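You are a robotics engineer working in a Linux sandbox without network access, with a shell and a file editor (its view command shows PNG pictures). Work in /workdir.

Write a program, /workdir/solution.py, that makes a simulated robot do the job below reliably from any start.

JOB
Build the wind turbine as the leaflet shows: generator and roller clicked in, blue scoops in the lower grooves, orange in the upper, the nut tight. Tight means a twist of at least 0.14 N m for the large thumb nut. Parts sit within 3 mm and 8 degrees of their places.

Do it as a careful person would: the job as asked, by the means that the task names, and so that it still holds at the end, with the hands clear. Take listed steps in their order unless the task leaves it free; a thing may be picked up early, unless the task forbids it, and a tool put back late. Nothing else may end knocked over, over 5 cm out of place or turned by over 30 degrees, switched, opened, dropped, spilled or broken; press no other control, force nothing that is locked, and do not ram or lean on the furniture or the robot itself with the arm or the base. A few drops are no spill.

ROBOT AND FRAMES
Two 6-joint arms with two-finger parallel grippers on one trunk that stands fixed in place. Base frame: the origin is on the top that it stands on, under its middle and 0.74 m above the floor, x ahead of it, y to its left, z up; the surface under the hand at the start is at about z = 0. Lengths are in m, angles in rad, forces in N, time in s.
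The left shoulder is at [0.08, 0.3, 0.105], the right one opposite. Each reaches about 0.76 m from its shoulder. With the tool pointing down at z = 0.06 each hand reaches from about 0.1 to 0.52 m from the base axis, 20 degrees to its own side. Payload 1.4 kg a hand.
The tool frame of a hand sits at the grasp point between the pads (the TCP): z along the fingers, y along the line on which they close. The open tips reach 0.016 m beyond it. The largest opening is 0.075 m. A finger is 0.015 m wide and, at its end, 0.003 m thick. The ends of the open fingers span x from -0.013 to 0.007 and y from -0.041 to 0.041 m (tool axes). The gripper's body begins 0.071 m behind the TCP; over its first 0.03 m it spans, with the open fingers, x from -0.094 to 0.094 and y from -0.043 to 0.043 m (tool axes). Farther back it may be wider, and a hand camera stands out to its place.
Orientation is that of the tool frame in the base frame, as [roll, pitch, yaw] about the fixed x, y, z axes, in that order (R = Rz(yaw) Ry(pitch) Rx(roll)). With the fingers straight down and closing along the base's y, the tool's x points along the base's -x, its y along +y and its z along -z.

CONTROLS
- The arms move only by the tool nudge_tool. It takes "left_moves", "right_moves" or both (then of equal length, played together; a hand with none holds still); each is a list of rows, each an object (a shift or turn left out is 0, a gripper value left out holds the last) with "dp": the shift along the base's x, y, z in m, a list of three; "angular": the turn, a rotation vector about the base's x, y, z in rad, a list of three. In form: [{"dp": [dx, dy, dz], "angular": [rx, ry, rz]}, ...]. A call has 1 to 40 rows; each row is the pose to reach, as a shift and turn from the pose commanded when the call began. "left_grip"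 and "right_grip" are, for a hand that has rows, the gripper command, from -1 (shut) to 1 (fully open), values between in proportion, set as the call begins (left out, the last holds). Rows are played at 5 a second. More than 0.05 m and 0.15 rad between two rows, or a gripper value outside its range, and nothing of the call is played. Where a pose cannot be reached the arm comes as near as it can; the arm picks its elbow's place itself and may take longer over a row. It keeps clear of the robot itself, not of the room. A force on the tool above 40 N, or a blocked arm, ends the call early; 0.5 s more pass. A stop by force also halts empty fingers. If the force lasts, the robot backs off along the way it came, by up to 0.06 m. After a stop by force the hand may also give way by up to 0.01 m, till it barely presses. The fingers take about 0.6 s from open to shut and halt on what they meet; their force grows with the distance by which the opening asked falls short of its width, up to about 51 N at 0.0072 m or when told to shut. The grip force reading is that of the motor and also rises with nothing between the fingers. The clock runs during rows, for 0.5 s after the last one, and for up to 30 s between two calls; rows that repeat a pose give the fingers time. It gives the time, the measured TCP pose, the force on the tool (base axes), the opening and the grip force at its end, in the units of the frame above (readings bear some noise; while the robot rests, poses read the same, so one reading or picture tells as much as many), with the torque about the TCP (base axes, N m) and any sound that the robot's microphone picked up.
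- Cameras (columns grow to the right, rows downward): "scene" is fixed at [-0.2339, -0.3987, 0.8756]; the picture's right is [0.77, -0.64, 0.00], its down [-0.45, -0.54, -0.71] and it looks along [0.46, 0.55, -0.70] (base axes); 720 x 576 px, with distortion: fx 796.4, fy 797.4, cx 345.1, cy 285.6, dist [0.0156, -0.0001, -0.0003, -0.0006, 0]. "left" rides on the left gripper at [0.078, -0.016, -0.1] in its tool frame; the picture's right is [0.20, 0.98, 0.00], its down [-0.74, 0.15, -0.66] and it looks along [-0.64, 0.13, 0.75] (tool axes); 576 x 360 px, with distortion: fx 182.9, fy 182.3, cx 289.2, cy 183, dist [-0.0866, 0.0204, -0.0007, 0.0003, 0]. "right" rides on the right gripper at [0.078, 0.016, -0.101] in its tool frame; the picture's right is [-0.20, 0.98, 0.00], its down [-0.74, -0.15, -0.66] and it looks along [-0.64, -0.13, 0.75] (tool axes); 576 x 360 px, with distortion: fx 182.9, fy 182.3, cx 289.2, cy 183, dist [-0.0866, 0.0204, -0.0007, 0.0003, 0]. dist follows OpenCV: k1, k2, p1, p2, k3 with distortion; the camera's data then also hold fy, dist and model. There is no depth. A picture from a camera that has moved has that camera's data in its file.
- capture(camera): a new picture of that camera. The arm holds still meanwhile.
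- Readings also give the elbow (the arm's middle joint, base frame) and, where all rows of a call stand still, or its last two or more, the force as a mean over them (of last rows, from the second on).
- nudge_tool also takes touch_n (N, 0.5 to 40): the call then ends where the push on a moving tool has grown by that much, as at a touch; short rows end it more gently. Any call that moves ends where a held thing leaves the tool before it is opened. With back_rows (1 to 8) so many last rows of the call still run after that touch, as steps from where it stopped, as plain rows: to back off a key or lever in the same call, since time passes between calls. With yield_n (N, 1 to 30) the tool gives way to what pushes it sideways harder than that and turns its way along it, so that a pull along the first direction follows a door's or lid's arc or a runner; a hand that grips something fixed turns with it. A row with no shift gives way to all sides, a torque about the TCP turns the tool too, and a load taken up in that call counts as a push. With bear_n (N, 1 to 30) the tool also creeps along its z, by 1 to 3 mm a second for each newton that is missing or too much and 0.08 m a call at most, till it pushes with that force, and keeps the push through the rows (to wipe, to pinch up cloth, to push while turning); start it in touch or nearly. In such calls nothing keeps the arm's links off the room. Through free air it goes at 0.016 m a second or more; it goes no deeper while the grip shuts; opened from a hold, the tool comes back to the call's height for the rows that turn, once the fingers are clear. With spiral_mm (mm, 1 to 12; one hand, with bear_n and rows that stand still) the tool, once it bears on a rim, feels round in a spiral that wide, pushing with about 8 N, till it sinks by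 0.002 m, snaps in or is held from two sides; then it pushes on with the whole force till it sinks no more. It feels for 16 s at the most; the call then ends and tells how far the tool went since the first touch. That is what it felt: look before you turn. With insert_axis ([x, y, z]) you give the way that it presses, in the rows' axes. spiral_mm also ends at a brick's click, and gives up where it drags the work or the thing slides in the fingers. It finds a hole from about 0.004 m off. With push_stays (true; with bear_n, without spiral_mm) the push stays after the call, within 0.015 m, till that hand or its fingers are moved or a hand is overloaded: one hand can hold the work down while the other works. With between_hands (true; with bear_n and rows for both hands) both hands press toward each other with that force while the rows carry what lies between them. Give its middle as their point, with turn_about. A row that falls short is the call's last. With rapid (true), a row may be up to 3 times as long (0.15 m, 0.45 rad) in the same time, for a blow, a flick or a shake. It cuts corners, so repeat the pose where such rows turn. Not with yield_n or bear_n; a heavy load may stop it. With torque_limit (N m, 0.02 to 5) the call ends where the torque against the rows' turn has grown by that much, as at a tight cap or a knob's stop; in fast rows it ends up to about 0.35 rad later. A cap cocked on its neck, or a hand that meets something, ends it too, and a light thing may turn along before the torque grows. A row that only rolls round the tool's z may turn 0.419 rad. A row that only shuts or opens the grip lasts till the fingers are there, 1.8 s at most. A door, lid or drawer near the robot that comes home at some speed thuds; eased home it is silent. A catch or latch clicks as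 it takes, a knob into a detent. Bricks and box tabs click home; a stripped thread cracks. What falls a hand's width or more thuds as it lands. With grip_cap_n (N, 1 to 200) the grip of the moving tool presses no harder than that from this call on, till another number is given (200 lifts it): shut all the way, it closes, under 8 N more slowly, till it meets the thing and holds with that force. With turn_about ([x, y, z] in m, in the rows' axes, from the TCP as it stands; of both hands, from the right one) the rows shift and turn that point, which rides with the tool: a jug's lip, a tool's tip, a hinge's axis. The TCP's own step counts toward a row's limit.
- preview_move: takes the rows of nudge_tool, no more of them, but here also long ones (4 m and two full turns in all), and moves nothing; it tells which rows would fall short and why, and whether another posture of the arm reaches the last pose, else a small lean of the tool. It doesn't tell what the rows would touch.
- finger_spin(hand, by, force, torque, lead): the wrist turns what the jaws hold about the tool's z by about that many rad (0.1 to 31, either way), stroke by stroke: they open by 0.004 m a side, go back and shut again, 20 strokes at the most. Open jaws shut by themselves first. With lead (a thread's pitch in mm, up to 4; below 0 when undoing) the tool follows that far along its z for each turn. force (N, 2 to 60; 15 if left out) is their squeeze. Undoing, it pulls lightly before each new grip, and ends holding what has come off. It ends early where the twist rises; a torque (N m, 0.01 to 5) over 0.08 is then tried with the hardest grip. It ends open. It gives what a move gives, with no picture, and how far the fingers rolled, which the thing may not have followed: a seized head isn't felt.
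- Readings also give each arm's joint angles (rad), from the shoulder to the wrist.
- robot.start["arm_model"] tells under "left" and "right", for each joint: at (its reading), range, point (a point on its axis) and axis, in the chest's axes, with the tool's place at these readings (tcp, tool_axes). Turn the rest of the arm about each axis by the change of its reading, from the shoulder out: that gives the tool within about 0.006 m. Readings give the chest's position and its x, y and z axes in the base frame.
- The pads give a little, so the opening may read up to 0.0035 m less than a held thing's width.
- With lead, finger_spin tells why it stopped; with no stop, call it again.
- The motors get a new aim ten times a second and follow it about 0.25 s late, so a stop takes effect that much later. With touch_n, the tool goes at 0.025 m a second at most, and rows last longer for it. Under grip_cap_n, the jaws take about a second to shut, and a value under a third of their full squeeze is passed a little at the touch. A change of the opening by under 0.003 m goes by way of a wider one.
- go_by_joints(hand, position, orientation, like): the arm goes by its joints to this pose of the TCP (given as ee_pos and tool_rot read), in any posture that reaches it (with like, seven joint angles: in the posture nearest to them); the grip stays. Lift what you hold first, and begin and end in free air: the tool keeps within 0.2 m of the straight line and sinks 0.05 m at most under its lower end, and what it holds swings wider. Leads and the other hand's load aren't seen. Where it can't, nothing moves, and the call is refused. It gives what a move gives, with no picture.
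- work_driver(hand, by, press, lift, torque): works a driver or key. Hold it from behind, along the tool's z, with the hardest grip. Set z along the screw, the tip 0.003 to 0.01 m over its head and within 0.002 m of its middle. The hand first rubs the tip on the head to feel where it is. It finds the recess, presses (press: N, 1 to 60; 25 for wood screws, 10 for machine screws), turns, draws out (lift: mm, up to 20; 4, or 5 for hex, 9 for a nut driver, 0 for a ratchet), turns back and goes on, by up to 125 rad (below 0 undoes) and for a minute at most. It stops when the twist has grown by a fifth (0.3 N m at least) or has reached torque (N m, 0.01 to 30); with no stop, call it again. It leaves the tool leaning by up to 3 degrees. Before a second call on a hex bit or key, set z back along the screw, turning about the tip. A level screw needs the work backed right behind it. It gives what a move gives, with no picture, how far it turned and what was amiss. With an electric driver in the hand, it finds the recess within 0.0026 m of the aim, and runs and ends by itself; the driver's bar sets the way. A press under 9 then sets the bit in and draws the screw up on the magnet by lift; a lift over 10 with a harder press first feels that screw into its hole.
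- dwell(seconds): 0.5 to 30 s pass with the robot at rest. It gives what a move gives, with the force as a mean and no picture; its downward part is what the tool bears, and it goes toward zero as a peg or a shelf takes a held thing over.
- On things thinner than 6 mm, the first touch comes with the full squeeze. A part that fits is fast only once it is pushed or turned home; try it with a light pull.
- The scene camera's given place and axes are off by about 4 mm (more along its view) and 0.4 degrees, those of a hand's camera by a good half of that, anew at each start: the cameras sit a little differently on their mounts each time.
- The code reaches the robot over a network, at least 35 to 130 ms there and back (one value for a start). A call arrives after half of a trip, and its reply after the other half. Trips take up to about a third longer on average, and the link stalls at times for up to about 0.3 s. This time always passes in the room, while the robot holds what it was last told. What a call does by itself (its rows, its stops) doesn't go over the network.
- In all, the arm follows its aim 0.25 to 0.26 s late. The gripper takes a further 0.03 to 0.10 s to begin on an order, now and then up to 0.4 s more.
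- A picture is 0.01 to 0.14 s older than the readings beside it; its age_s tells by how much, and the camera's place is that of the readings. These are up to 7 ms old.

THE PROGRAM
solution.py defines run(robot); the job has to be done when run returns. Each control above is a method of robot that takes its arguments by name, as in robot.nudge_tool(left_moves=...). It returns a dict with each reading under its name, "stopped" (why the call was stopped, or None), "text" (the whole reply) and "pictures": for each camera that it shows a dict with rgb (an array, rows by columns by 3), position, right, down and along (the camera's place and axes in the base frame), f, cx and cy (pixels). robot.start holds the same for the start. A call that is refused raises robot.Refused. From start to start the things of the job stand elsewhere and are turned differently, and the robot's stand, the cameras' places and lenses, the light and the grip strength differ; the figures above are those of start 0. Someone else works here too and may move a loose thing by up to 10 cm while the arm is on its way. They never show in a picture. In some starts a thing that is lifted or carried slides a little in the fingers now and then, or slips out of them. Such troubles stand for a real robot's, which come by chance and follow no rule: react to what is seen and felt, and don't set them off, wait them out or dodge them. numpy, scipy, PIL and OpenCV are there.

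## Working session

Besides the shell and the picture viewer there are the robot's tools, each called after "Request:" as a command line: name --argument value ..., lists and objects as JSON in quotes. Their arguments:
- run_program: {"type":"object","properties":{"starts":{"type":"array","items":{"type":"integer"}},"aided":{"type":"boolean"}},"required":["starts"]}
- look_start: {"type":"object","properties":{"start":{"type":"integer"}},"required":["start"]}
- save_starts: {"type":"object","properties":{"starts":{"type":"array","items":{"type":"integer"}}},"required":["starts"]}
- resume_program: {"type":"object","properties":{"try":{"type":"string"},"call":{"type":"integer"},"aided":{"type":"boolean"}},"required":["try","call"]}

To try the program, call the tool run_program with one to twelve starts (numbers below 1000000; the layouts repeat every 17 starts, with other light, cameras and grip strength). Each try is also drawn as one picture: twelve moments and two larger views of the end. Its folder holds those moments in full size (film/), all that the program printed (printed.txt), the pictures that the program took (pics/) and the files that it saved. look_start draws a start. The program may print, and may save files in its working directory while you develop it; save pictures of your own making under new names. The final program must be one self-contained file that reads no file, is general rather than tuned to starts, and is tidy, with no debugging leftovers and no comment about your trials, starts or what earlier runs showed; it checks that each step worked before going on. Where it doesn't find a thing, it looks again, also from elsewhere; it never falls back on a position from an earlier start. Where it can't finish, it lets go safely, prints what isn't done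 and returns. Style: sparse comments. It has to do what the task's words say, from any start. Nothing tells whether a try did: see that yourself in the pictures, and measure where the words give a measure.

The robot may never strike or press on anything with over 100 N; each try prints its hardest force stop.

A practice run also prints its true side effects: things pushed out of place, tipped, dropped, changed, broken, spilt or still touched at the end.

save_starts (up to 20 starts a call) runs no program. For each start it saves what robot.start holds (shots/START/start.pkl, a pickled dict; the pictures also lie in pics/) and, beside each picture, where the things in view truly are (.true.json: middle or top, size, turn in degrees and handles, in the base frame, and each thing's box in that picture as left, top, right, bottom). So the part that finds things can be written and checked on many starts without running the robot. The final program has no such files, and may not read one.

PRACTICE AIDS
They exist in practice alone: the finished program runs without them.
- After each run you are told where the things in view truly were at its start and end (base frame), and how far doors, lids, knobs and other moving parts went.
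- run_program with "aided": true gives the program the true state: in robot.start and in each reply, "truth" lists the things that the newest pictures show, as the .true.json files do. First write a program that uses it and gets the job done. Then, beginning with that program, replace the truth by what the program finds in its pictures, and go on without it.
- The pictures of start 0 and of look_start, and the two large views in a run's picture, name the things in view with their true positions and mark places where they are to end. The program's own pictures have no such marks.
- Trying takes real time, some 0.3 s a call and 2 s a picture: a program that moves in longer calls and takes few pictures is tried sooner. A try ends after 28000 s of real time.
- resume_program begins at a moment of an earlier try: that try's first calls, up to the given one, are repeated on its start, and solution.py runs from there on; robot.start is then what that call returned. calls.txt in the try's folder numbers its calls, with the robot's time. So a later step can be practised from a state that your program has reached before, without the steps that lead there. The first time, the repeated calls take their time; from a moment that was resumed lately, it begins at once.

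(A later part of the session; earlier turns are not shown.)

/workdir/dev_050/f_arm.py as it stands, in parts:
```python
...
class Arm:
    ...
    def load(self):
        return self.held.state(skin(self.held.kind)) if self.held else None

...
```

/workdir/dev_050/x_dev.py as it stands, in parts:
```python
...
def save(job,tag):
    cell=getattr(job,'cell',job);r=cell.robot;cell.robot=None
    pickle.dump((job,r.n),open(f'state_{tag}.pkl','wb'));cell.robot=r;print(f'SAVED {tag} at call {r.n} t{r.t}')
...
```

```bash
cd /workdir && cat dev/i_job.py
```

```text
from h_plan import *


# ---------------------------------------------------------- handling parts

def grip_motions(part):
    """How a held part can move, one a column: along the pads, across them, up; sway, pitch, and spin about its axis."""
    axes = np.array([np.cross((0, 1, 0), part.state.R[:, 2]), (0, 1, 0), part.state.R[:, 2]])
    pivots = np.outer((1, 1, 0), PINCH - part.state.p)
    return np.hstack([np.vstack([axes.T, 0 * axes]) * MM, twists_about(pivots, axes) * DEG])


def grip_doubt(part, *deviations):
    """Covariance of a held part from the standard deviations of those motions in mm and degrees."""
    A = grip_motions(part) * deviations
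    return A @ A.T


def notice_shift(cell, views, things, guesses, wide, tolerated=NARROW):
    """Moves the first of the things, which carries the others, if their edges show much better somewhere else."""
    part, before, belief = things[0], things[0].state, cell.belief

    def refit(state, cov, reaches=NARROW):
        part.state = state
        outlines = Belief().assume(part, cov).fit(cell.sightings(views, things), reaches)
        return sum(o.evidence for o in outlines), agrees(outlines, None, 0.6), part.state

    least = refit(before, belief.cov[belief.slots[part], belief.slots[part]] + wide / 100, tolerated)[0]
    evidence, fits, state = max((refit(guess, wide) for guess in guesses), key=lambda result: result[0])
    part.state = before
    shifted = fits and evidence > 1.3 * least + 1
    if shifted:
        debug('slid', part.kind, round(least, 1), round(evidence, 1), state.minus(before) / np.repeat([MM, DEG], 3))
        part.state = state
        belief.loosen(part, wide)
    return shifted


def observe(arm, reaches=NARROW, scene=False):
    """Looks with the hand's camera, and with the scene's if asked; gives the things that are not where expected."""
    views, part = [arm.cell.view(arm)] + ([arm.cell.view()] if scene else []), arm.held
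    if part and part.kind != 'bearing':
        slides = [part.state.shifted(-drop * MM * arm.tool.world.R[2]) for drop in (0, 3, 6)]
        notice_shift(arm.cell, views[:1], [part], slides, grip_doubt(part, 0.8, 0.3, 4, 1, 2.5, 4))
    return arm.cell.look(*views, reaches=reaches)


def take_over(arm, part, grasp):
    """The pads centre the part and line it up with themselves; along them it stays where it stood."""
    cell, motions = arm.cell, grip_motions(Node(grasp.inv()))
    keep = motions @ np.diag([0.5 if part.kind in SCOOPS else 1, 0, 1, 0, 1, 1]) @ np.linalg.inv(motions)
    cell.belief.attach(part, arm.tool, keep)
    part.state = seated(part.kind, grasp).inv().plus(keep @ part.state.minus(grasp.inv()))
    deviations = (1.2, 0.5, 1.3, 1.5, 1.3, 5) if part.kind in SCOOPS else (0.8, 0.4, 0.7, 1, 1, 3)
    cell.belief.loosen(part, grip_doubt(part, *deviations))
    cell.loose.remove(part)
    arm.held, arm.held_gap = part, arm.gap


def between_pads(arm, kind):
    return max(HOLDS[kind].width - 3.5, 1.3) < arm.gap / MM < HOLDS[kind].width + 4.5


def pick(arm, part, grasp):
    cell, planned, gap = arm.cell, part.world, open_gap(part.kind)
    hover = (planned @ grasp).raised(hover_height(part.kind))
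    if arm.gap > max(gap, 0.044):
        arm.grip(max(gap, 0.04))
    higher = [hover.raised(dz) for dz in np.arange(1, 6) * 0.01]
    arm.travel([hover, *itertools.takewhile(lambda pose: arm.can_take(pose, 8 * MM, gap), higher)][-1])
    arm.grip(gap)
    cell.belief.loosen(part, doubt(3, 0, 0, 15))
    observe(arm, WIDE, scene=True)
    moved = part.world.minus(planned)
    if part not in cell.loose or norm(moved[:3]) > 8 * MM or abs(moved[5]) > 12 * DEG:
        raise Setback(f'the {part.kind} is not where it was')
    if not arm.would_go((part.world @ grasp).shifted(-4 * MM * unit(part.world.p))):
        arm.shun()
        raise Setback(f'the {part.kind} is too near the robot for this grasp')
    arm.slide((part.world @ grasp).raised(hover_height(part.kind)), 0.05)
    arm.slide((part.world @ grasp).raised(6 * MM), 0.025)
    # From this low, the bearing's seal is seen too flatly to tell whether it is still there.
    if part not in cell.update([cell.view(arm)])[1] or part.kind == 'bearing':
        arm.sink(PINCH, (part.world @ grasp)(PINCH) + 0.6 * MM * UP)
        arm.play([arm.aim] * 6, 0, grip_cap_n=HOLDS[part.kind].squeeze)
        debug('closed', (arm.tool.world.inv() @ part.world).minus(grasp.inv())[:3] / MM, 'gap', round(arm.gap / MM, 1))
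    if not between_pads(arm, part.kind):
        arm.grip(gap)
        arm.slide(hover, 0.04)
        observe(arm, WIDE, scene=True)
        arm.shun()
        raise Setback(f'the fingers missed the {part.kind}')
    take_over(arm, part, grasp)
    arm.lift(0.02, 0.04)
    observe(arm, WIDE)


def set_down(arm, poses=None):
    cell, part = arm.cell, arm.held
    poses = poses or standing(part.kind, free_spots(cell, part.kind, part))
    costs, turn = table_efforts(arm, part, poses, [part.state.inv()])
    if np.isinf(costs.min(initial=np.inf)):
        raise Setback(f'there is no room to put down the {part.kind}')
    pose = poses[costs.argmin()] @ turns(part.kind)[turn[costs.argmin(), 0]]
    arm.travel(pose.raised(0.02) @ part.state.inv())
    observe(arm, scene=True)
    arm.slide(pose.raised(6 * MM) @ part.state.inv(), 0.02)
    arm.sink(part.state.p, pose.p - 4 * MM * UP, 4 * MM, press=2)
    part.state, part.parent, arm.held = on_table(part.world), None, None
    cell.loose.append(part)
    cell.belief.assume(part, doubt(3, yaw=10))
    arm.grip(open_gap(part.kind))
    arm.lift(hover_height(part.kind) + 0.01)
    observe(arm)


def fetch(cell, kind, holds, own_costs, fitting_costs):
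    """Gets a part of this kind into the building hand, held so that it can be fitted."""
    builder, helper = cell.arms
    for _ in range(3):
        cell.search(kind)
        plan = plan_fetch(cell, kind, holds, own_costs, fitting_costs)
        if np.isinf(plan.cost):
            cell.lose(plan.part)
            raise Setback(f'there is no way to grasp the {kind}')
        debug('plan', kind, round(plan.cost, 1), plan.arm.hand, (plan.part.world.p[:2] / MM).round(), 'tilt', round(np.arccos(-plan.grasp.R[2, 2]) / DEG), 'arc', round(heading(plan.grasp((0.004, 0, 0.016))) / DEG), 'spot', plan.spot and (plan.spot.p / MM).round())
        cell.make_way_for(plan.arm)
        if plan.arm is helper and helper.surveys < 2:
            cell.survey(helper, lambda: helper.surveys >= 2)
            continue
        try:
            pick(plan.arm, plan.part, plan.grasp)
        except cell.robot.Refused:
            plan.arm.shun()
            raise
        if plan.spot is None:
            return
        set_down(plan.arm, [plan.spot])
    raise Setback(f'the {kind} could not be brought within reach')


# ---------------------------------------------------------------- building

SOCKET, SHAFT_TOP, THREAD_TOP, PITCH = (0.035, 0, 0), 0.198, 0.192, 0.00125
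IDLE_TWIST, TIGHT_TWIST, PLATE_PLAY = 0.1, 0.33, 3.5 * DEG
# The leaflet's steps: kind, and height of the part's foot (mm).
LEAFLET = (('generator', 16), ('roller', 42), ('bearing', 37), ('wheel', 45), ('plate', 58), *[('blue', 61)] * 3,
           ('plate', 114), *[('orange', 117)] * 3, ('disc', 170), ('nut', 184))
# Where a part is tried next if it comes down on the rim: along the pads and across them (mm).
SEARCH = ((0, 0), (-1.2, 0), (1.2, 0), (-0.5, -1.1), (0.5, 1.1), (-1, 1.1), (1, -1.1), (0, 0), (-2.3, -0.5), (2.3, 0.5),
          (-2.3, 0.8), (2.3, -0.8))
CLICKERS, SLIDERS = ('generator', 'roller'), ('bearing', 'wheel')


def due_yaw(plates_below):
    """The first plate lines up with the base; the second is turned against it by half the way between two grooves."""
    return plates_below[-1].state.yaw + THIRDS[1] / 2 if plates_below else 0.0


class Step:
    """Fits one part."""

    def __init__(self, cell, kind, height):
        self.cell, self.arm, self.kind = cell, cell.arms[0], kind
        self.seat, self.part, self.grasp, self.threaded, self.tight = None, None, None, False, False
        self.plates = [part for part in cell.fitted if part.kind == 'plate']
        if kind in SCOOPS:
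            seats, self.depth = [Node(turn @ GROOVE, self.plates[-1]) for turn in turns('plate')], GROOVE_DEPTH
            self.seats = [s for s in seats if all(norm(s.world.p - part.world.p) > 0.01 for part in cell.fitted)]
            return
        parent, pose = cell.base, upright(height * MM * UP, due_yaw(self.plates))
        self.depth = SHAFT_TOP - height * MM
        if kind == 'generator':
            pose, self.depth = pose.shifted(SOCKET), 5 * MM
        elif kind == 'roller':
            parent, pose, self.depth = cell.fitted[0], pose.raised(-LEAFLET[0][1] * MM), 9 * MM
        self.seats = [Node(pose @ turn, parent) for turn in turns(kind)]

    def efforts(self, holds, slack=0.5):
        """The effort of fitting with each grasp (rows) at each seat (columns)."""
        rises = (self.depth - 0.07 if self.kind in SLIDERS else 0, self.depth + 0.012)
        poses = [seat.world @ grasp for grasp in holds for seat in self.seats]
        obstacles = [thing for thing in self.cell.obstacles() if thing is not self.part]
        return effort(self.arm, poses, rises, obstacles, release_gap(self.kind), slack).reshape(len(holds), -1)

    def over(self, height):
        """The tool's pose that holds the part this high over its seat."""
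        return self.seat.world.raised(height) @ (self.arm.held.state.inv() if self.arm.held else self.grasp)

    def offset(self):
        return self.arm.held.world.p - self.seat.world.p

    def allow_spin(self):
        """The plates spin freely on the shaft, so any touch may turn them."""
        for plate in self.plates:
            self.cell.belief.loosen(plate, doubt(0.1, 0, 0, 3 if plate is self.seat.parent else 2))

    def has_spun(self, plate, views):
        guesses = [plate.state @ upright((0, 0, 0), yaw) for yaw in np.arange(-60, 60, 10) * DEG]
        tier = [plate] + [part for part in self.cell.fitted if part.parent is plate]
        return notice_shift(self.cell, views, tier, guesses, doubt(0.01, yaw=8), tolerated=(2,))

    def approach(self):
        """Carries the part to the easiest of its seats; a scoop stops a little outside the rotor."""
        arm = self.arm
        (costs,) = self.efforts([arm.held.state.inv()])
        if np.isinf(costs.min()):
            raise Setback(f'the {self.kind} sits badly in the fingers')
        self.seat = self.seats[sweep(costs)[0] if self.kind == 'nut' else costs.argmin()]
        pose = self.over(self.depth + 0.012)
        aside = pose.shifted(0.012 * unit((self.seat.world.p - self.cell.base.world.p) * (1, 1, 0)))
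        arm.travel(aside if self.kind in SCOOPS and arm.can_take(aside, 2 * MM) else pose)
        self.allow_spin()
        observe(arm, (8, 4, 2), scene=True)

    def enter(self):
        """Brings the part past the rim of its seat, feeling round if it comes down on it."""
        arm = self.arm
        dip = SHAFT_TOP - THREAD_TOP if self.kind == 'nut' else min(self.depth, 8 * MM)
        for along, across in SEARCH:
            shift = rot_z(arm.tool.world.yaw) @ (along, across, 0) * MM
            arm.slide(self.over(self.depth + 7 * MM).shifted(shift), 0.02)
            observe(arm)
            if self.offset()[2] < self.depth + 4.5 * MM or arm.held.world.lean > 1.5 * DEG:
                arm.slide(self.over(self.depth + 7 * MM).shifted(shift), 0.02)
            note(self, 'lined')
            arm.sink(arm.held.state.p, self.seat.world.p + shift + (self.depth - dip - 2 * MM) * UP, dip + 2 * MM)
            note(self, 'entered')
            if self.offset()[2] < self.depth - 0.6 * dip or self.clicked():
                return
            arm.lift(6 * MM, 0.02)
            self.cell.belief.loosen(arm.held, grip_doubt(arm.held, 0.3, 0.1, 0.5, 0.3, 1.5, 1))
            self.allow_spin()
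        raise Setback(f'the {self.kind} did not go in')

    def lower(self):
        """Down the shaft as far as the hand can go."""
        arm = self.arm
        if self.kind in SLIDERS:
            heights = np.linspace(self.depth - 8 * MM, 0, 60)
            free = arm.clearance([arm.tool.angles_for(self.over(h)) for h in heights], [self.cell.base], 0.06)
            arm.slide(self.over(heights[np.argmax(np.r_[free[1:], 0] < 8 * MM)]), 0.04)
        else:
            arm.slide(self.over(min(6 * MM, self.offset()[2])), 0.04)
            arm.sink(arm.held.state.p, self.seat.world.p, self.depth, press=14)
        note(self, 'lowered')

    def misturn(self):
        return wrap(due_yaw(self.plates[:-1]) - self.plates[-1].state.yaw, THIRDS[1])

    def true_up(self):
        """Turns the plate back to its place by the scoop that stands in it."""
        plate, off = self.plates[-1], self.misturn()
        steps = int(abs(off) / PLATE_PLAY)
        for _ in range(steps):
            before, plate.state = plate.state, plate.state @ upright((0, 0, 0), off / steps)
            if not self.arm.can_take(self.over(MM), 1.5 * MM, release_gap(self.kind)):
                plate.state = before
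                break
            self.arm.slide(self.over(MM), 0.01)
            note(self, 'trued')

    def bring_in(self):
        self.approach()
        if self.kind in SCOOPS and self.has_spun(self.plates[-1], [self.cell.view(self.arm)]):
            self.approach()
        self.part, self.threaded = self.arm.held, False
        # A part that slips out this close over its seat mostly drops into it; the next look tells.
        with contextlib.suppress(Slipped):
            self.enter()
            with contextlib.suppress(Setback):
                if self.kind == 'nut':
                    self.arm.play(self.stroke(self.part.state.inv()))
                elif self.kind in SCOOPS:
                    self.true_up()
                elif self.kind not in CLICKERS:
                    self.threaded = True
                    self.lower()

    def place(self):
        """Fetches the part and leaves it in its seat. One that won't go in is put down, to be taken anew."""
        cell, arm = self.cell, self.arm
        if not arm.held:
            costs, holds = zip(*grasps(self.kind))
            fitting = self.efforts([seated(self.kind, grasp) for grasp in holds], 1.5).min(1)
            fetch(cell, self.kind, holds, np.array(costs), fitting)
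        try:
            self.bring_in()
        except Setback:
            if arm.held:
                arm.shun()
                set_down(arm)
            raise
        rest = THREAD_TOP - self.seat.state.p[2] if self.kind == 'nut' else 0
        self.part.state, self.part.parent, arm.held = self.seat.state.raised(rest), self.seat.parent, None
        cell.fitted.append(self.part)
        self.let_go()

    def let_go(self):
        """Opens the fingers; round a scoop they ease first, or it springs back and kicks the plate round."""
        if self.kind in SCOOPS:
            self.arm.grip(0, 2)
        self.arm.grip(release_gap(self.kind))
        self.cell.belief.assume(self.part, self.play_in_seat())
        self.allow_spin()

    def play_in_seat(self):
        return doubt(0.4, 1.5, 2, 5) if self.kind in SCOOPS else doubt(0.2, 1.5, 0.3, 5)

    def clicked(self):
        return self.kind in CLICKERS and self.cell.clicks > CLICKERS.index(self.kind)

    def regrip(self, squeeze):
        """Shuts the fingers on the placed part, if it is there."""
        self.arm.grip(0, squeeze)
        if not between_pads(self.arm, self.kind):
            self.arm.grip(open_gap(self.kind))
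            self.arm.lift(0.03)
            self.disown()

    def disown(self):
        """Counts the part as loose again, so that it is sought and taken anew."""
        cell, part = self.cell, self.part
        part.state, part.parent = part.world, None
        cell.fitted.remove(part)
        cell.loose.append(part)
        cell.belief.assume(part, doubt(2, 3, 2, 8))
        observe(self.arm, WIDE, scene=True)
        raise Setback(f'the {self.kind} is not in its seat')

    def click_in(self):
        """Presses the part till it clicks, taking it a little higher each time."""
        arm = self.arm
        for _ in range(3):
            if self.clicked():
                return
            arm.lift(2 * MM, 0.01)
            self.regrip(HOLDS[self.kind].squeeze)
            start = arm.aim
            for push in np.arange(2, 15, 2) * MM:
                if not self.clicked() and arm.force[2] < 26:
                    arm.play(arm.ramp(start.raised(-push), 0.01) + [start.raised(-push)])
            note(self, 'pressed')
            arm.play([arm.aim] + arm.ramp(start, 0.02) + [start], release_gap(self.kind))

    def stroke(self, grasp):
        """Aims that turn the nut clockwise as far as the arm can follow."""
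        seats = [self.seats[i] for i in sweep(self.efforts([grasp])[0])]
        yaws = np.unwrap([seat.world.yaw for seat in seats])
        axis = np.r_[self.seat.world.p[:2], self.part.world.p[2] - MM]
        return [self.arm.aim_for(upright(axis, yaw) @ grasp) for yaw in np.arange(yaws[0], yaws[-1] - 0.05, -0.13)]

    def screw_on(self):
        """Runs the nut down stroke by stroke and tightens it. Free strokes show the joints' own friction."""
        arm, nut, idle, firm = self.arm, self.part, [IDLE_TWIST], False
        for count in range(70):
            aims = self.stroke(grasp_pose(2 * MM * UP, 0, 35 * DEG))
            arm.play([arm.aim] * 2 + arm.ramp(min(aims, key=lambda aim: norm(aim.minus(arm.aim))), 0.05), 0.042)
            if self.tight:
                return
            arm.play([aim for aim in aims[::-1] if aim.minus(arm.aim)[5] > 0] + aims[:1])
            if firm or count % 5 == 0:
                self.cell.belief.loosen(nut, doubt(0, 1, 0, 0))
                observe(arm)
                note(self, 'stroke')
            self.regrip(40 if firm else 25)
            if firm:
                self.tight = self.tighten(aims, np.median(idle))
            else:
                firm = bool(arm.play(aims, torque_limit=0.15)['stopped']) or arm.torque[2] > np.median(idle) + 0.12
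                idle.append(arm.torque[2])
                nut.state = nut.state.raised(-PITCH * 0.13 * (len(aims) - 1) / (2 * np.pi))
        arm.grip(0.042)
        raise Setback('the nut did not get tight')

    def tighten(self, aims, idle):
        """Turns on in small steps till the twist, less the joints' own friction, is well over what is asked."""
        for before, after in zip(aims, aims[1:]):
            for share in (1 / 3, 2 / 3, 1):
                if self.arm.play([before.plus(share * after.minus(before))])['stopped']:
                    return False
                debug('twist', self.arm.torque[2], idle)
                if self.arm.torque[2] > idle + TIGHT_TWIST:
                    return True
        return False

    def check(self):
        """Draws the hand back and makes sure that the part shows in its seat."""
        arm, part = self.arm, self.part
        for rise in (hover_height(self.kind), 0.02):
            arm.lift(rise)
            views = [self.cell.view(arm), self.cell.view()]
            for plate in self.plates if self.kind in SCOOPS else ():
                self.has_spun(plate, views)
            odd = self.cell.look(*views)
            off = part.state.minus(self.seat.state)
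            debug('let go', part.kind, part in odd, off / np.repeat([MM, DEG], 3))
            shows = part not in odd and norm(off[:3]) < 2.5 * MM and norm(off[3:5]) < 7 * DEG
            if self.clicked() if self.kind in CLICKERS else shows:
                return
            self.cell.belief.assume(part, self.play_in_seat())
        debug('CHECK FAILED')
        if self.threaded or self.tight:
            part.state = self.seat.state
            print(f'The {self.kind} is on the shaft, but could not be seen to sit at its height.')
        else:
            self.disown()

    def square_tier(self):
        """Takes a tier's last scoop again if its plate has been knocked askew."""
        arm, (costs, holds) = self.arm, zip(*grasps(self.kind))
        for _ in range(4):
            efforts = self.efforts(holds)[:, 0] + costs
            debug('askew', round(self.misturn() / DEG), efforts.min().round(1))
            if abs(self.misturn()) < 1.5 * PLATE_PLAY or np.isinf(efforts.min()):
                break
            self.grasp = holds[efforts.argmin()]
            arm.travel(self.over(0.02))
            observe(arm)
            arm.slide(self.over(0.015), 0.02)
            arm.sink(PINCH, self.over(MM)(PINCH))
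            arm.grip(0, 10)
            if between_pads(arm, self.kind):
                self.true_up()
            self.let_go()
            self.check()
        if abs(self.misturn()) > 2 * PLATE_PLAY:
            print(f'The plate with the {self.kind} scoops is left turned by {abs(self.misturn()) / DEG:.0f} degrees.')

    def run(self):
        if self.part not in self.cell.fitted:
            self.place()
        if self.kind == 'nut':
            self.screw_on()
        elif self.kind in CLICKERS:
            self.click_in()
        self.check()
        if self.kind in SCOOPS and len(self.seats) == 1:
            self.square_tier()


def sweep(costs):
    """The numbers of the easy turns next to the easiest, in clockwise order."""
    easy, first, last = costs < costs.min() + 1.5, costs.argmin(), costs.argmin()
    while easy[(first + 1) % len(costs)] and first - last < 5:
        first += 1
    while easy[last - 1] and first - last < 10:
        last -= 1
    return np.arange(first, last - 1, -1) % len(costs)


def persist(cell, action, tries=10):
    for arm in cell.arms:
        arm.shunned.clear()
    for left in reversed(range(tries)):
        try:
            if cell.arms[1].held:
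                set_down(cell.arms[1])
            return action()
        except (Setback, cell.robot.Refused) as trouble:
            if not left:
                raise
            print(f'Trying again: {trouble}.')


def withdraw(cell):
    """Empties the hands, on a free spot or else on whatever is below, and takes them away."""
    for arm in cell.arms:
        with contextlib.suppress(Setback, cell.robot.Refused):
            if arm.held:
                set_down(arm)
        try:
            if arm.held:
                arm.play(arm.ramp(arm.aim.raised(-arm.held.world.p[2]), 0.025), touch_n=8)
                kind, arm.held = arm.held.kind, None
                arm.grip(open_gap(kind))
            cell.park(arm)
        except (Setback, cell.robot.Refused) as trouble:
            print(f'The {arm.hand} arm stays where it is: {trouble}.')


def run(robot):
    cell, done = Cell(robot), 0
    try:
        persist(cell, cell.explore, 2)
        for step in LEAFLET:
            persist(cell, Step(cell, *step).run)
            done += 1
    except (Setback, robot.Refused) as trouble:
        print(f'Stopped: {trouble}. Not fitted:', ', '.join(step[0] for step in LEAFLET[done:]))
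    withdraw(cell)
```

```bash
cd /workdir && head -60 runs/050_start147/v.txt | cut -c1-220; ls runs/050_start147 | head -30; cat tmp/mont.py; cat tmp/tr.py; cat dev/x_util.py; nproc
```

```text
  [2] found disc [387. 511.] (-1.4 2.7 0)
  [2] found blue [212. -48.] (0.9 2.9 -0 -0.3)
  [2] found blue [280. 190.] (0.1 4.1 0 -9.3)
  [2] found orange [305. -21.] (0.8 2.5 -0 0.7)
  [2] found plate [292. 334.] (-0.3 2.9 0 0.1)
  [2] found plate [450. 126.] (0.8 3.9 0 0.2)
  [2] found wheel [469. 237.] (0.6 4 -0.5)
  [2] found generator [323.  46.] (1.5 3.4 -0.5)
  [2] found nut [210. 237.] (0.2 2.6 -0.5)
  [2] found roller [246.  66.] (0.4 3.3 -0.1)
  [2] found bearing [ 169. -125.] (1.3 3 0)
  [8] found blue [444.   1.] (2.3 4.6 0 0.6)
  [8] found orange [ 378. -150.] (2.2 3.4 -0 1.2)
  [10] found orange [389. 232.] (2.7 3.3 0 -14)
  [14 t40.7] look (542, 624) 2.4s ODD plate(-1.3 2.8 0 0.4) wheel(-1.4 3.3 -0.5)
SAVED s0 at call 17 t49.5
plan generator 2.1 left [321.  45.] tilt 0 arc 168 spot None
  [23 t57.0] every row is in reach
   sink 1.8 2.0 1.9 2.4
closed [0.73 0.06 0.41] gap 26.8
  [34 t76.8] stopped in row 25 (left hand): the held thing left the tool; the commanded pose is now the measured one
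Trying again: the generator slipped out of the fingers.
  [40 t87.4] look (844, 914) 4.8s ODD orange(-1.3 1.9 0 -1.1)
  [43] found orange [387. 230.] (-1.2 2 0 0.2)
  [97 t229.2] look (497, 508) 0.7s ODD blue(-2.1 3 0 -8.1)
  [100] found blue [278. 189.] (-2.3 3.1 0 -9.5)
Trying again: no generator is in sight.
  [179 t411.0] look (509, 521) 3.0s ODD blue(-2.3 3.1 0 -9)
  [182] found blue [278. 189.] (-2.3 3.3 0 -8.8)
Trying again: no generator is in sight.
  [261 t593.4] look (510, 524) 2.2s ODD blue(-2.2 3 0 -8)
  [264] found blue [278. 189.] (-2.5 3.4 0 -10.7)
Trying again: no generator is in sight.
  [343 t772.5] look (512, 522) 0.5s ODD blue(-2.2 3.1 0 -8.7)
  [346] found blue [278. 189.] (-2.1 3.3 0 -8)
Trying again: no generator is in sight.
misread orange
  [419] found orange [387. 231.] (0.6 1.4 0 -17.9)
  [425 t952.5] look (513, 525) 0.5s ODD blue(-2.3 3.1 0 -8.7)
  [428] found blue [278. 189.] (-2.3 3.4 0 -9.6)
Trying again: no generator is in sight.
  [507 t1127.7] look (501, 509) 0.5s ODD blue(-2.1 3.1 0 -8.5)
  [510] found blue [278. 189.] (-2.1 3.1 0 -7.1)
Trying again: no generator is in sight.
misread orange
  [583] found orange [387. 231.] (0.1 1.7 0 -13.3)
  [589 t1300.7] look (509, 526) 0.4s ODD blue(-2.2 3.1 0 -8.8)
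  [592] found blue [278. 189.] (-2.1 2.9 0 -7)
Trying again: no generator is in sight.
  [671 t1470.7] look (509, 521) 0.6s ODD blue(-2.1 3.1 0 -8.5)
  [674] found blue [277. 189.] (-0.5 1.7 0 8.1)
Trying again: no generator is in sight.
  [753 t1640.2] look (503, 521) 0.6s ODD blue(-2.1 3.1 0 -7.9)
  [756] found blue [278. 189.] (-2.5 3.5 0 -11.7)
STOPPED no generator is in sight
SAVED end at call 772 t1670.2
real 1982 clicks 0
calls.txt
film
film.png
log.pkl
pics
printed.txt
solution.py
start.pkl
state_end.pkl
state_s0.pkl
v.txt
v0002_s.jpg
v0008_s.jpg
v0010_s.jpg
v0011_h.jpg
v0013_s.jpg
v0014_h.jpg
v0016_s.jpg
v0017_h.jpg
v0022_h.jpg
v0022_s.jpg
v0026_h.jpg
v0033_h.jpg
v0037_h.jpg
v0037_s.jpg
v0039_s.jpg
v0040_h.jpg
v0042_s.jpg
v0043_h.jpg
v0045_s.jpg
import sys,glob
from PIL import Image,ImageDraw
run=sorted(glob.glob(f'/workdir/runs/{sys.argv[1]}*'))[0];ns=sys.argv[2:];C=min(len(ns),3)
have=[int(f[-10:-6]) for f in glob.glob(run+'/v*_h.jpg')];S=420
o=Image.new('RGB',(S*C,S*((len(ns)+2)//3)))
for k,n in enumerate(ns):
    n=min(have,key=lambda h:abs(h-int(n)))
    a=Image.open(f'{run}/v{n:04d}_h.jpg');o.paste(a.crop((390,260,770,640)).resize((S,S),Image.LANCZOS),(k%3*S,k//3*S));ImageDraw.Draw(o).text((k%3*S+4,k//3*S+4),str(n),fill='yellow')
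o.save('/workdir/tmp/a.png')
"""python3 tmp/tr.py run name n0 n1: truth of the named things above the table"""
import pickle,sys,numpy as np
run,names,a,b=sys.argv[1],sys.argv[2].split(','),int(sys.argv[3]),int(sys.argv[4])
import os;H=os.environ.get('H','left')
f=open('/workdir/runs/'+run+'/log.pkl','rb')
while f.peek(1):
    n,name,k,r=pickle.load(f)
    if a<=n<=b and name not in ('capture','preview_move'):
        g=[t for t in r.get('truth') or [] if any(x in t['name'] for x in names) and (t['centre'][2]>.04 or np.linalg.norm(np.subtract(t['centre'],r[H+'_ee_pos']))<.06)]
        print(n,name[:2],*(np.array(r[H+'_ee_pos'])*1e3).round(1),'F',*r[H+'_contact_force'],round(r[H+'_finger_gap']*1e3,1),*[f"| {t['name'][-5:]} {' '.join(str(round(v*1e3)) for v in t['centre'])} y{t['yaw']:.0f} t{t['tilt']}" for t in g])
import sys,pickle,time
sys.path.insert(0,'/workdir/dev')
from c_vision import *
from x_sheet import sheet
np.set_printoptions(precision=2,suppress=True,linewidth=200)
KIND={'ball bearing':'bearing','drive wheel':'wheel','rotor plate':'plate','blue scoop':'blue','orange scoop':'orange','rotor disc':'disc','generator':'generator','drive roller':'roller','large thumb nut':'nut'}
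def true_pose(t):
    k=KIND[t['name']];yaw=t['yaw']*DEG;p=np.array([*t['centre'][:2],t['foot_top_z'][0]])
    if k in('blue','orange'):
        yaw+=np.pi/2;p=p-polar(yaw,.009)
    return upright(p,yaw)
def true_nodes(truth):
    out=[]
    for t in truth:
        if t['name'] in KIND:
            k=KIND[t['name']];out.append(Node(true_pose(t),None,k))
    return out
def read_pose(r,h): return Pose(r[h+'_ee_pos'],Rotation.from_euler('xyz',r[h+'_tool_rot']).as_matrix())
def rgb_of(view): return np.clip(cv2.transform(view.image,np.linalg.inv(OPPONENT)),0,255).astype(np.uint8)
def overlay(view,outlines,z=2,crop=None):
    im=rgb_of(view);x0=y0=0
    if crop is not None:
        x0,y0,x1,y1=[int(v) for v in crop];x0=max(x0,0);y0=max(y0,0);im=im[y0:y1,x0:x1]
    im=cv2.resize(im,None,fx=z,fy=z,interpolation=cv2.INTER_CUBIC)
    for o in outlines:
        if o.view is not view or not o.count: continue
        miss,w,_=o.misfit(1);pts=o.thing.world(o.points)
        for p,m,ww in zip((view.project(pts)-(x0,y0)+.5)*z-.5,miss,w):
            if abs(p).max()<1e4: cv2.circle(im,(int(p[0]*16),int(p[1]*16)),12,(0,255,0) if abs(m)<1 and ww>0 else (255,0,255),-1,cv2.LINE_AA,4)
    return im

def masked(view,scene,im=None):
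    im=rgb_of(view) if im is None else im
    h,w=im.shape[:2];px=np.stack(np.meshgrid(np.arange(w),np.arange(h)),-1).reshape(-1,2).astype(float)
    m=(cast(scene,view.node.world.p,view.rays(px))[1].reshape(h,w)==PAINT['unknown']).astype(np.uint8)
    im[cv2.morphologyEx(m,cv2.MORPH_GRADIENT,np.ones((2,2)))>0]=(255,255,0);return im
import json
SH={0:(.345,.125),1:(.345,.175),2:(.345,.275),3:(.295,.025),4:(.295,.075),5:(.345,.075),6:(.345,.175),7:(.345,.125),8:(.345,.225),9:(.345,.075),10:(.295,.125),11:(.345,.175),12:(.345,.175),13:(.345,.175),14:(.295,.125),15:(.345,.275),16:(.345,.475)}
SAVED=list(range(34))+[50,67,84]
def load_start(i):
    d=pickle.load(open(f'/workdir/shots/{i}/start.pkl','rb'));tr={}
    for j in [k for k in SAVED if k%17==i%17]:
        for c in ('scene','left','right'):
            for t in json.load(open(f'/workdir/shots/{j}/pics/000_{c}.true.json'))['things']:
                if t['name'] in KIND and not any(n==t['name'] and norm(np.array(p)-t['centre'])<.005 for n,p in tr): tr[(t['name'],tuple(t['centre']))]=t
    return d,true_nodes(tr.values()),Node(upright([*SH[i%17],0],-np.pi/2),None,'base')
def gripper_nodes(tool,gap): return [Node(Pose((0,s*gap/2,0)),tool,k) for s,k in ((1,'finger+'),(-1,'finger-'),(0,'palm'))]
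2
```

```bash
cd /workdir && ls runs/050_start147/pics | head -40; python3 -c "
from PIL import Image
a=Image.open('runs/050_start147/v0037_h.jpg');b=Image.open('runs/050_start147/v0040_h.jpg')
o=Image.new('RGB',(1152,1440));o.paste(a,(0,0));o.paste(b,(0,720));o.save('tmp/a.png')
"; python3 - <<'E'
import pickle
f=open('/workdir/runs/050_start147/log.pkl','rb')
while f.peek(1):
    n,name,k,r=pickle.load(f)
    if 32<=n<=41:
        print(n,name,[t for t in r.get('truth') or [] if t['name']=='generator'])
E
```

```text
000_left.json
000_left.png
000_right.json
000_right.png
000_scene.json
000_scene.png
001_scene.json
001_scene.png
002_scene.json
002_scene.png
010_scene.json
010_scene.png
013_scene.json
013_scene.png
014_left.json
014_left.png
017_scene.json
017_scene.png
018_left.json
018_left.png
021_scene.json
021_scene.png
022_left.json
022_left.png
027_left.json
027_left.png
028_scene.json
028_scene.png
033_left.json
033_left.png
041_left.json
041_left.png
045_left.json
045_left.png
046_scene.json
046_scene.png
049_scene.json
049_scene.png
050_left.json
050_left.png
32 nudge_tool [{'name': 'generator', 'centre': [0.322, 0.042, 0.036], 'size': [0.028, 0.028, 0.035], 'yaw': 34.0, 'tilt': 0, 'foot_top_z': [0.018, 0.053]}]
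33 capture [{'name': 'generator', 'centre': [0.322, 0.042, 0.036], 'size': [0.028, 0.028, 0.035], 'yaw': 34.0, 'tilt': 0, 'foot_top_z': [0.018, 0.053]}]
34 nudge_tool [{'name': 'generator', 'centre': [0.331, 0.097, 0.031], 'size': [0.028, 0.028, 0.035], 'yaw': -123.0, 'tilt': 112, 'foot_top_z': [0.01, 0.052]}]
35 nudge_tool [{'name': 'generator', 'centre': [0.331, 0.097, 0.031], 'size': [0.028, 0.028, 0.035], 'yaw': -123.0, 'tilt': 112, 'foot_top_z': [0.01, 0.052]}]
36 capture [{'name': 'generator', 'centre': [0.331, 0.097, 0.031], 'size': [0.028, 0.028, 0.035], 'yaw': -123.0, 'tilt': 112, 'foot_top_z': [0.01, 0.052]}]
37 capture [{'name': 'generator', 'centre': [0.331, 0.097, 0.031], 'size': [0.028, 0.028, 0.035], 'yaw': -123.0, 'tilt': 112, 'foot_top_z': [0.01, 0.052]}]
38 nudge_tool [{'name': 'generator', 'centre': [0.331, 0.097, 0.031], 'size': [0.028, 0.028, 0.035], 'yaw': -123.0, 'tilt': 112, 'foot_top_z': [0.01, 0.052]}]
39 capture [{'name': 'generator', 'centre': [0.331, 0.097, 0.031], 'size': [0.028, 0.028, 0.035], 'yaw': -123.0, 'tilt': 112, 'foot_top_z': [0.01, 0.052]}]
40 capture [{'name': 'generator', 'centre': [0.331, 0.097, 0.031], 'size': [0.028, 0.028, 0.035], 'yaw': -123.0, 'tilt': 112, 'foot_top_z': [0.01, 0.052]}]
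41 nudge_tool [{'name': 'generator', 'centre': [0.331, 0.097, 0.031], 'size': [0.028, 0.028, 0.035], 'yaw': -123.0, 'tilt': 112, 'foot_top_z': [0.01, 0.052]}]
```

View /workdir/tmp/a.png

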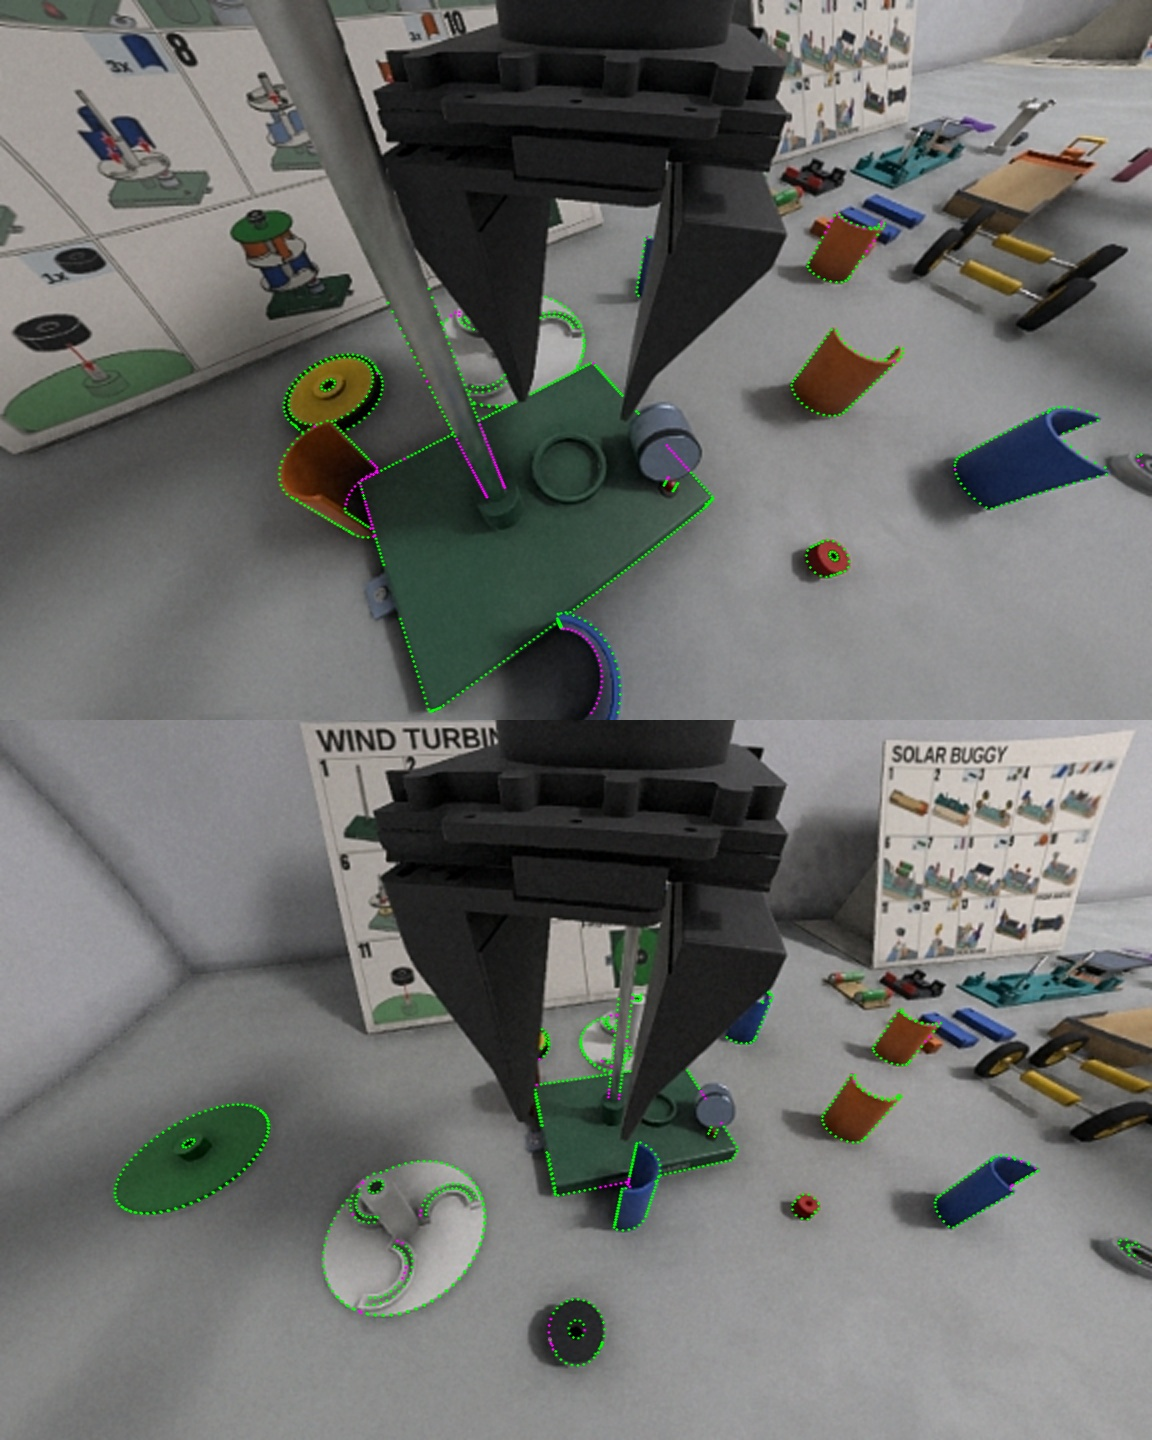

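```bash
cd /workdir && grep -H "left the tool" runs/*/v.txt | cut -c1-110; echo; grep -H "slipped out" runs/*/v.txt | cut -c1-110; echo; grep -c "^slid" runs/04[2-9]*/v.txt runs/050*/v.txt | grep -v ":0" | tr '\n' ' '
```

```text
runs/035_start5/v.txt:  [210 t264.4] stopped in row 4 (left hand): the held thing left the tool; the commanded
runs/037_start2/v.txt:  [648 t759.6] stopped in row 4 (left hand): the held thing left the tool; the commanded
runs/037_start31/v.txt:  [146 t203.0] heard: thud | stopped in row 13 (left hand): the held thing left the too
runs/043_start113/v.txt:  [409 t506.3] stopped in row 9 (left hand): the held thing left the tool; the command
runs/050_start147/v.txt:  [34 t76.8] stopped in row 25 (left hand): the held thing left the tool; the commande
runs/050_start149/v.txt:  [33 t59.6] stopped in row 4 (left hand): the held thing left the tool; the commanded

runs/035_start5/v.txt:Trying again: the plate slipped out of the fingers.
runs/037_start15/v.txt:Trying again: the generator slipped out of the fingers.
runs/037_start31/v.txt:Trying again: the wheel slipped out of the fingers.
runs/043_start113/v.txt:Trying again: the plate slipped out of the fingers.
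runs/044_start132/v.txt:Trying again: the generator slipped out of the fingers.
runs/050_start147/v.txt:Trying again: the generator slipped out of the fingers.
runs/050_start149/v.txt:Trying again: the generator slipped out of the fingers.

runs/043_start115/v.txt:1 runs/043_start117/v.txt:1 runs/046_start137/v.txt:3 runs/046_start139/v.txt:1 runs/046_start145/v.txt:1 runs/049_start137/v.txt:1 runs/050_start154/v.txt:1 
```

```bash
cd /workdir && grep -n -B6 -A6 "missed" runs/050_start157/v.txt | cut -c1-200; echo ------; grep -n -B8 -A8 "out of reach" runs/050_start146/v.txt | cut -c1-260
```

```text
28-let go generator False [ 0.24 -0.16  0.04  0.1   0.16 -0.  ]
29-[57] done generator est -0.3 -35.2 16.1 lean -0.1 -0.1 | err -0.4 -0.3 -0.4 | z 16 51 yaw 104.0 tilt 0
30-SAVED s1 at call 57 t95.6
31-plan roller 6.1 left [ 54. -61.] tilt 0 arc -108 spot None
32-  [62 t105.8] every row is in reach
33-  [65 t111.2] look (122, 175) 2.0s ODD roller(3.4 2.8 -0.1)
34:Trying again: the fingers missed the roller.
35-plan roller 10.9 right [ 54. -61.] tilt 35 arc -144 spot [114.  -5.   0.]
36-plan roller 10.9 right [ 53. -62.] tilt 35 arc -144 spot [119. -35.   0.]
37-  [82 t153.4] every row is in reach
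38-   sink 2.6 2.0 3.1 2.4 2.1
39-closed [-0.06 -0.62 -0.53] gap 12.0
40-  [93 t165.8] look (417, 448) 0.7s ODD roller(3.6 1.2 -0.3)
--
69-SAVED s3 at call 194 t305.2
70-plan wheel 1.5 left [190. 157.] tilt 45 arc 84 spot None
71-  [199 t315.5] every row is in reach
72-  [202 t321.6] look (280, 407) 2.7s ODD wheel(23.1 84.8 -0.5) blue(3.3 0.8 0 6.2)
73-  [206 t325.1] look (1257, 1469) 4.3s ODD wheel(23 84.8 -0.5)
74-  [206] found wheel [172.  73.] (4.8 1 -0.5)
75:Trying again: the fingers missed the wheel.
76-plan wheel 1.4 left [172.  73.] tilt 45 arc 0 spot None
77-  [211 t337.4] every row is in reach
78-  [214 t344.1] look (348, 420) 3.6s ODD generator(4.3 -0 -0.4)
79-   sink 2.9 4.5 2.6
80-closed [ 0.66 -0.06  0.03] gap 54.9
81-  [220 t351.7] look (395, 482) 3.4s ODD generator(4.3 -0 -0.4)
--
98-let go plate False [ 0.22 -0.29 -1.01  0.41 -0.09 -0.56]
99-[298] done plate est -0.3 -0.2 57 lean -0.4 0.1 | err -0.5 -0.1 -1 | z 58 114 yaw -90.0 tilt 0
100-SAVED s5 at call 298 t447.9
101-plan blue 2.9 left [247. -59.] tilt 7 arc 18 spot None
102-  [303 t460.7] every row is in reach
103-  [306 t466.6] look (559, 691) 1.9s ODD blue(3.6 0.4 0 -0.5)
104:Trying again: the fingers missed the blue.
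105-plan blue 6.1 left [247. -59.] tilt 0 arc -22 spot None
106-  [315 t482.0] every row is in reach
107-   sink 2.4 -0.5 1.8
108-closed [-0.17  0.18 -0.4 ] gap 4.8
109-  [330 t504.2] look (727, 838) 2.8s ODD blue(3.7 -0.1 -0.5 -6.2 tilt 1/0.4)
110-[330] blue lined off -0.2 0.6 12.5 | err -0.9 -0.5 -0.5 | foot 72 tilt 1 (0.4) | F 3.9 -6.8 2.1
------
217-  [817 t1215.0] stopped in row 11 (left hand): the torque grew by the amount asked; the commanded pose is now the measured one
218-[820] nut stroke off -0.1 -0.2 1.2 | err -0 -0.2 0.7 | foot 185 tilt 0 (0.2) | F -1 5 -4.1
219-twist 0.32 0.11
220-twist 0.37 0.11
221-twist 0.34 0.11
222-twist 0.34 0.11
223-twist 0.31 0.11
224-twist 0.57 0.11
225:  [828 t1228.5] left hand out of reach, approached as far as the arm can: row 1 (row 1: the arm can't take that pose from this posture; short by 0.0 m and 0.052 rad)
226-let go nut False [ 0.2  -0.03  1.17 -0.21 -0.15  0.  ]
227-[831] done nut est -0 -0.2 185.2 lean 0.2 0.2 | err 0 -0.1 0.7 | z 185 200 yaw 137.0 tilt 0
228-SAVED s14 at call 831 t1230.3
229-real 1494 clicks 2
```

```bash
cd /workdir && python3 tmp/mont.py 050_start157 65 306 214 93 202 330
```

```text
(no output)
```

View /workdir/tmp/a.png

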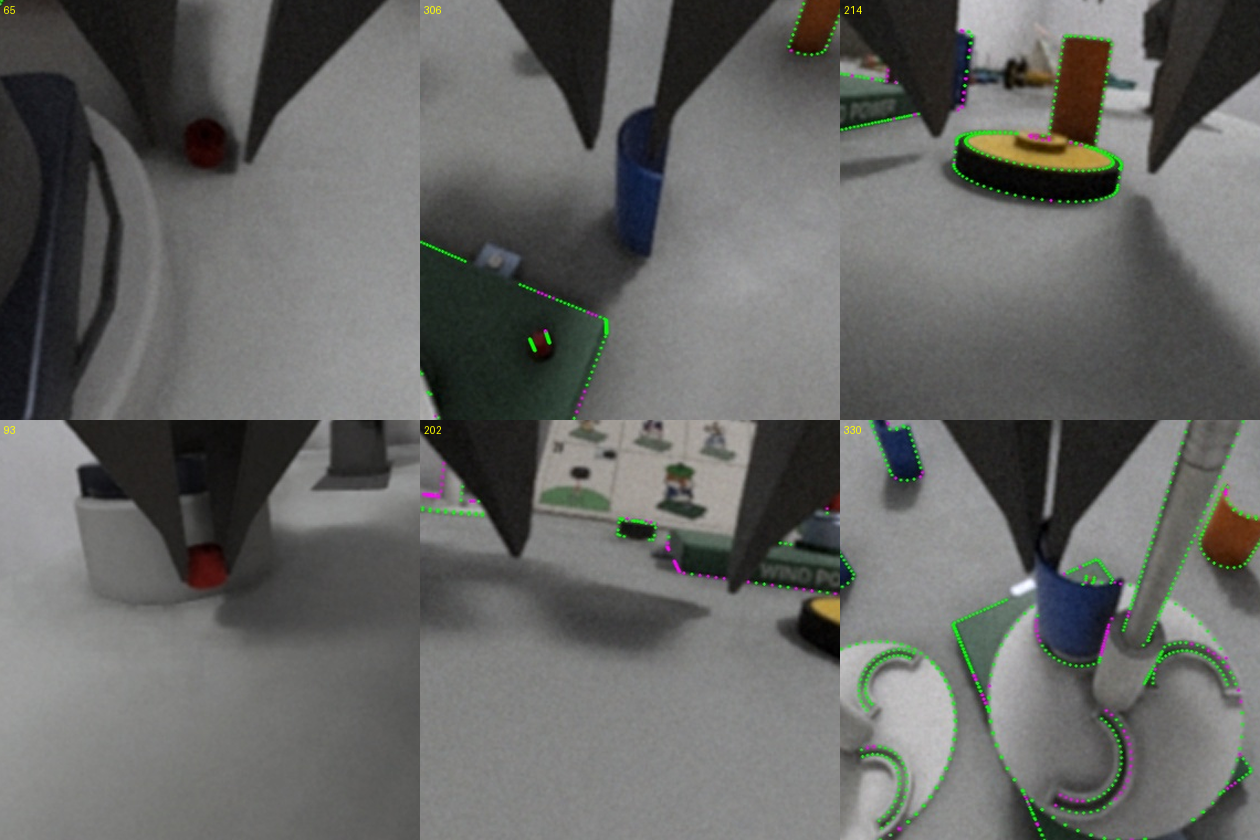

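```bash
cd /workdir && cat tmp/t54.py; cat tmp/sub.py; cat tmp/par.sh; diff -rq dev dev_050
```

```text
import sys,os;sys.path.insert(0,'/workdir/dev');os.chdir('/workdir/tmp/f')
from x_dev import *
import x_dev,io
run,k0,k1=sys.argv[1],int(sys.argv[2]),int(sys.argv[3])
out=sys.stdout
def update(self,views,reaches=(5,3,2)):
    o,odd=x_dev._update(self,views,reaches)
    for p in self.loose:
        if p.kind in SCOOPS and p not in odd:
            for v in views:
                f,c=matched([x for x in o if x.view is v],p)
                x=truth_of(self,p);bad=x and abs(wrap(p.world.yaw-true_pose(x).yaw))>.4 and norm(p.world.p-true_pose(x).p)<.06
                if c>=10 and (f<.8*c or bad):
                    b=io.StringIO()
                    with contextlib.redirect_stdout(b): m=misread(v,p,self.scene(v))
                    print(self.robot.n,'s' if v.node is self.scene_camera else 'h',p.kind[0],f'{f}/{c} {v.scale(p.world.p)*1e3:.1f}mm',b.getvalue()[9:-1],'BAD' if bad else '','MISREAD' if m else '',end=' | ',file=out,flush=True)
    return o,odd
Cell.update=update
for k in range(k0,k1):
    n=pickle.load(open(f'/workdir/runs/{run}/state_s{k}.pkl','rb'))[1]
    with contextlib.redirect_stdout(io.StringIO()):
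        cell=load(Replay(run,n),f'{run}/state_s{k}')
        if not hasattr(cell,'lost'): cell.lost=[]
        try: persist(cell,Step(cell,*LEAFLET[k]).run)
        except (EOFError,Setback) as e: print(e,file=out)
    print(file=out)
def sub(f,a,b,n=1):
    f='/workdir/dev/'+f+'.py';s=open(f).read();assert a in s,(f,a);open(f,'w').write(s.replace(a,b,n))
(timeout 570 python3 /workdir/tmp/$1 1 3 7 8 9 10 > /workdir/tmp/o1.txt 2>&1 & timeout 570 python3 /workdir/tmp/$1 11 12 13 14 15 16 > /workdir/tmp/o2.txt 2>&1; wait); cat /workdir/tmp/o1.txt /workdir/tmp/o2.txt | sed 's/np.float64//g'
Files dev/__pycache__/i_job.cpython-313.pyc and dev_050/__pycache__/i_job.cpython-313.pyc differ
```

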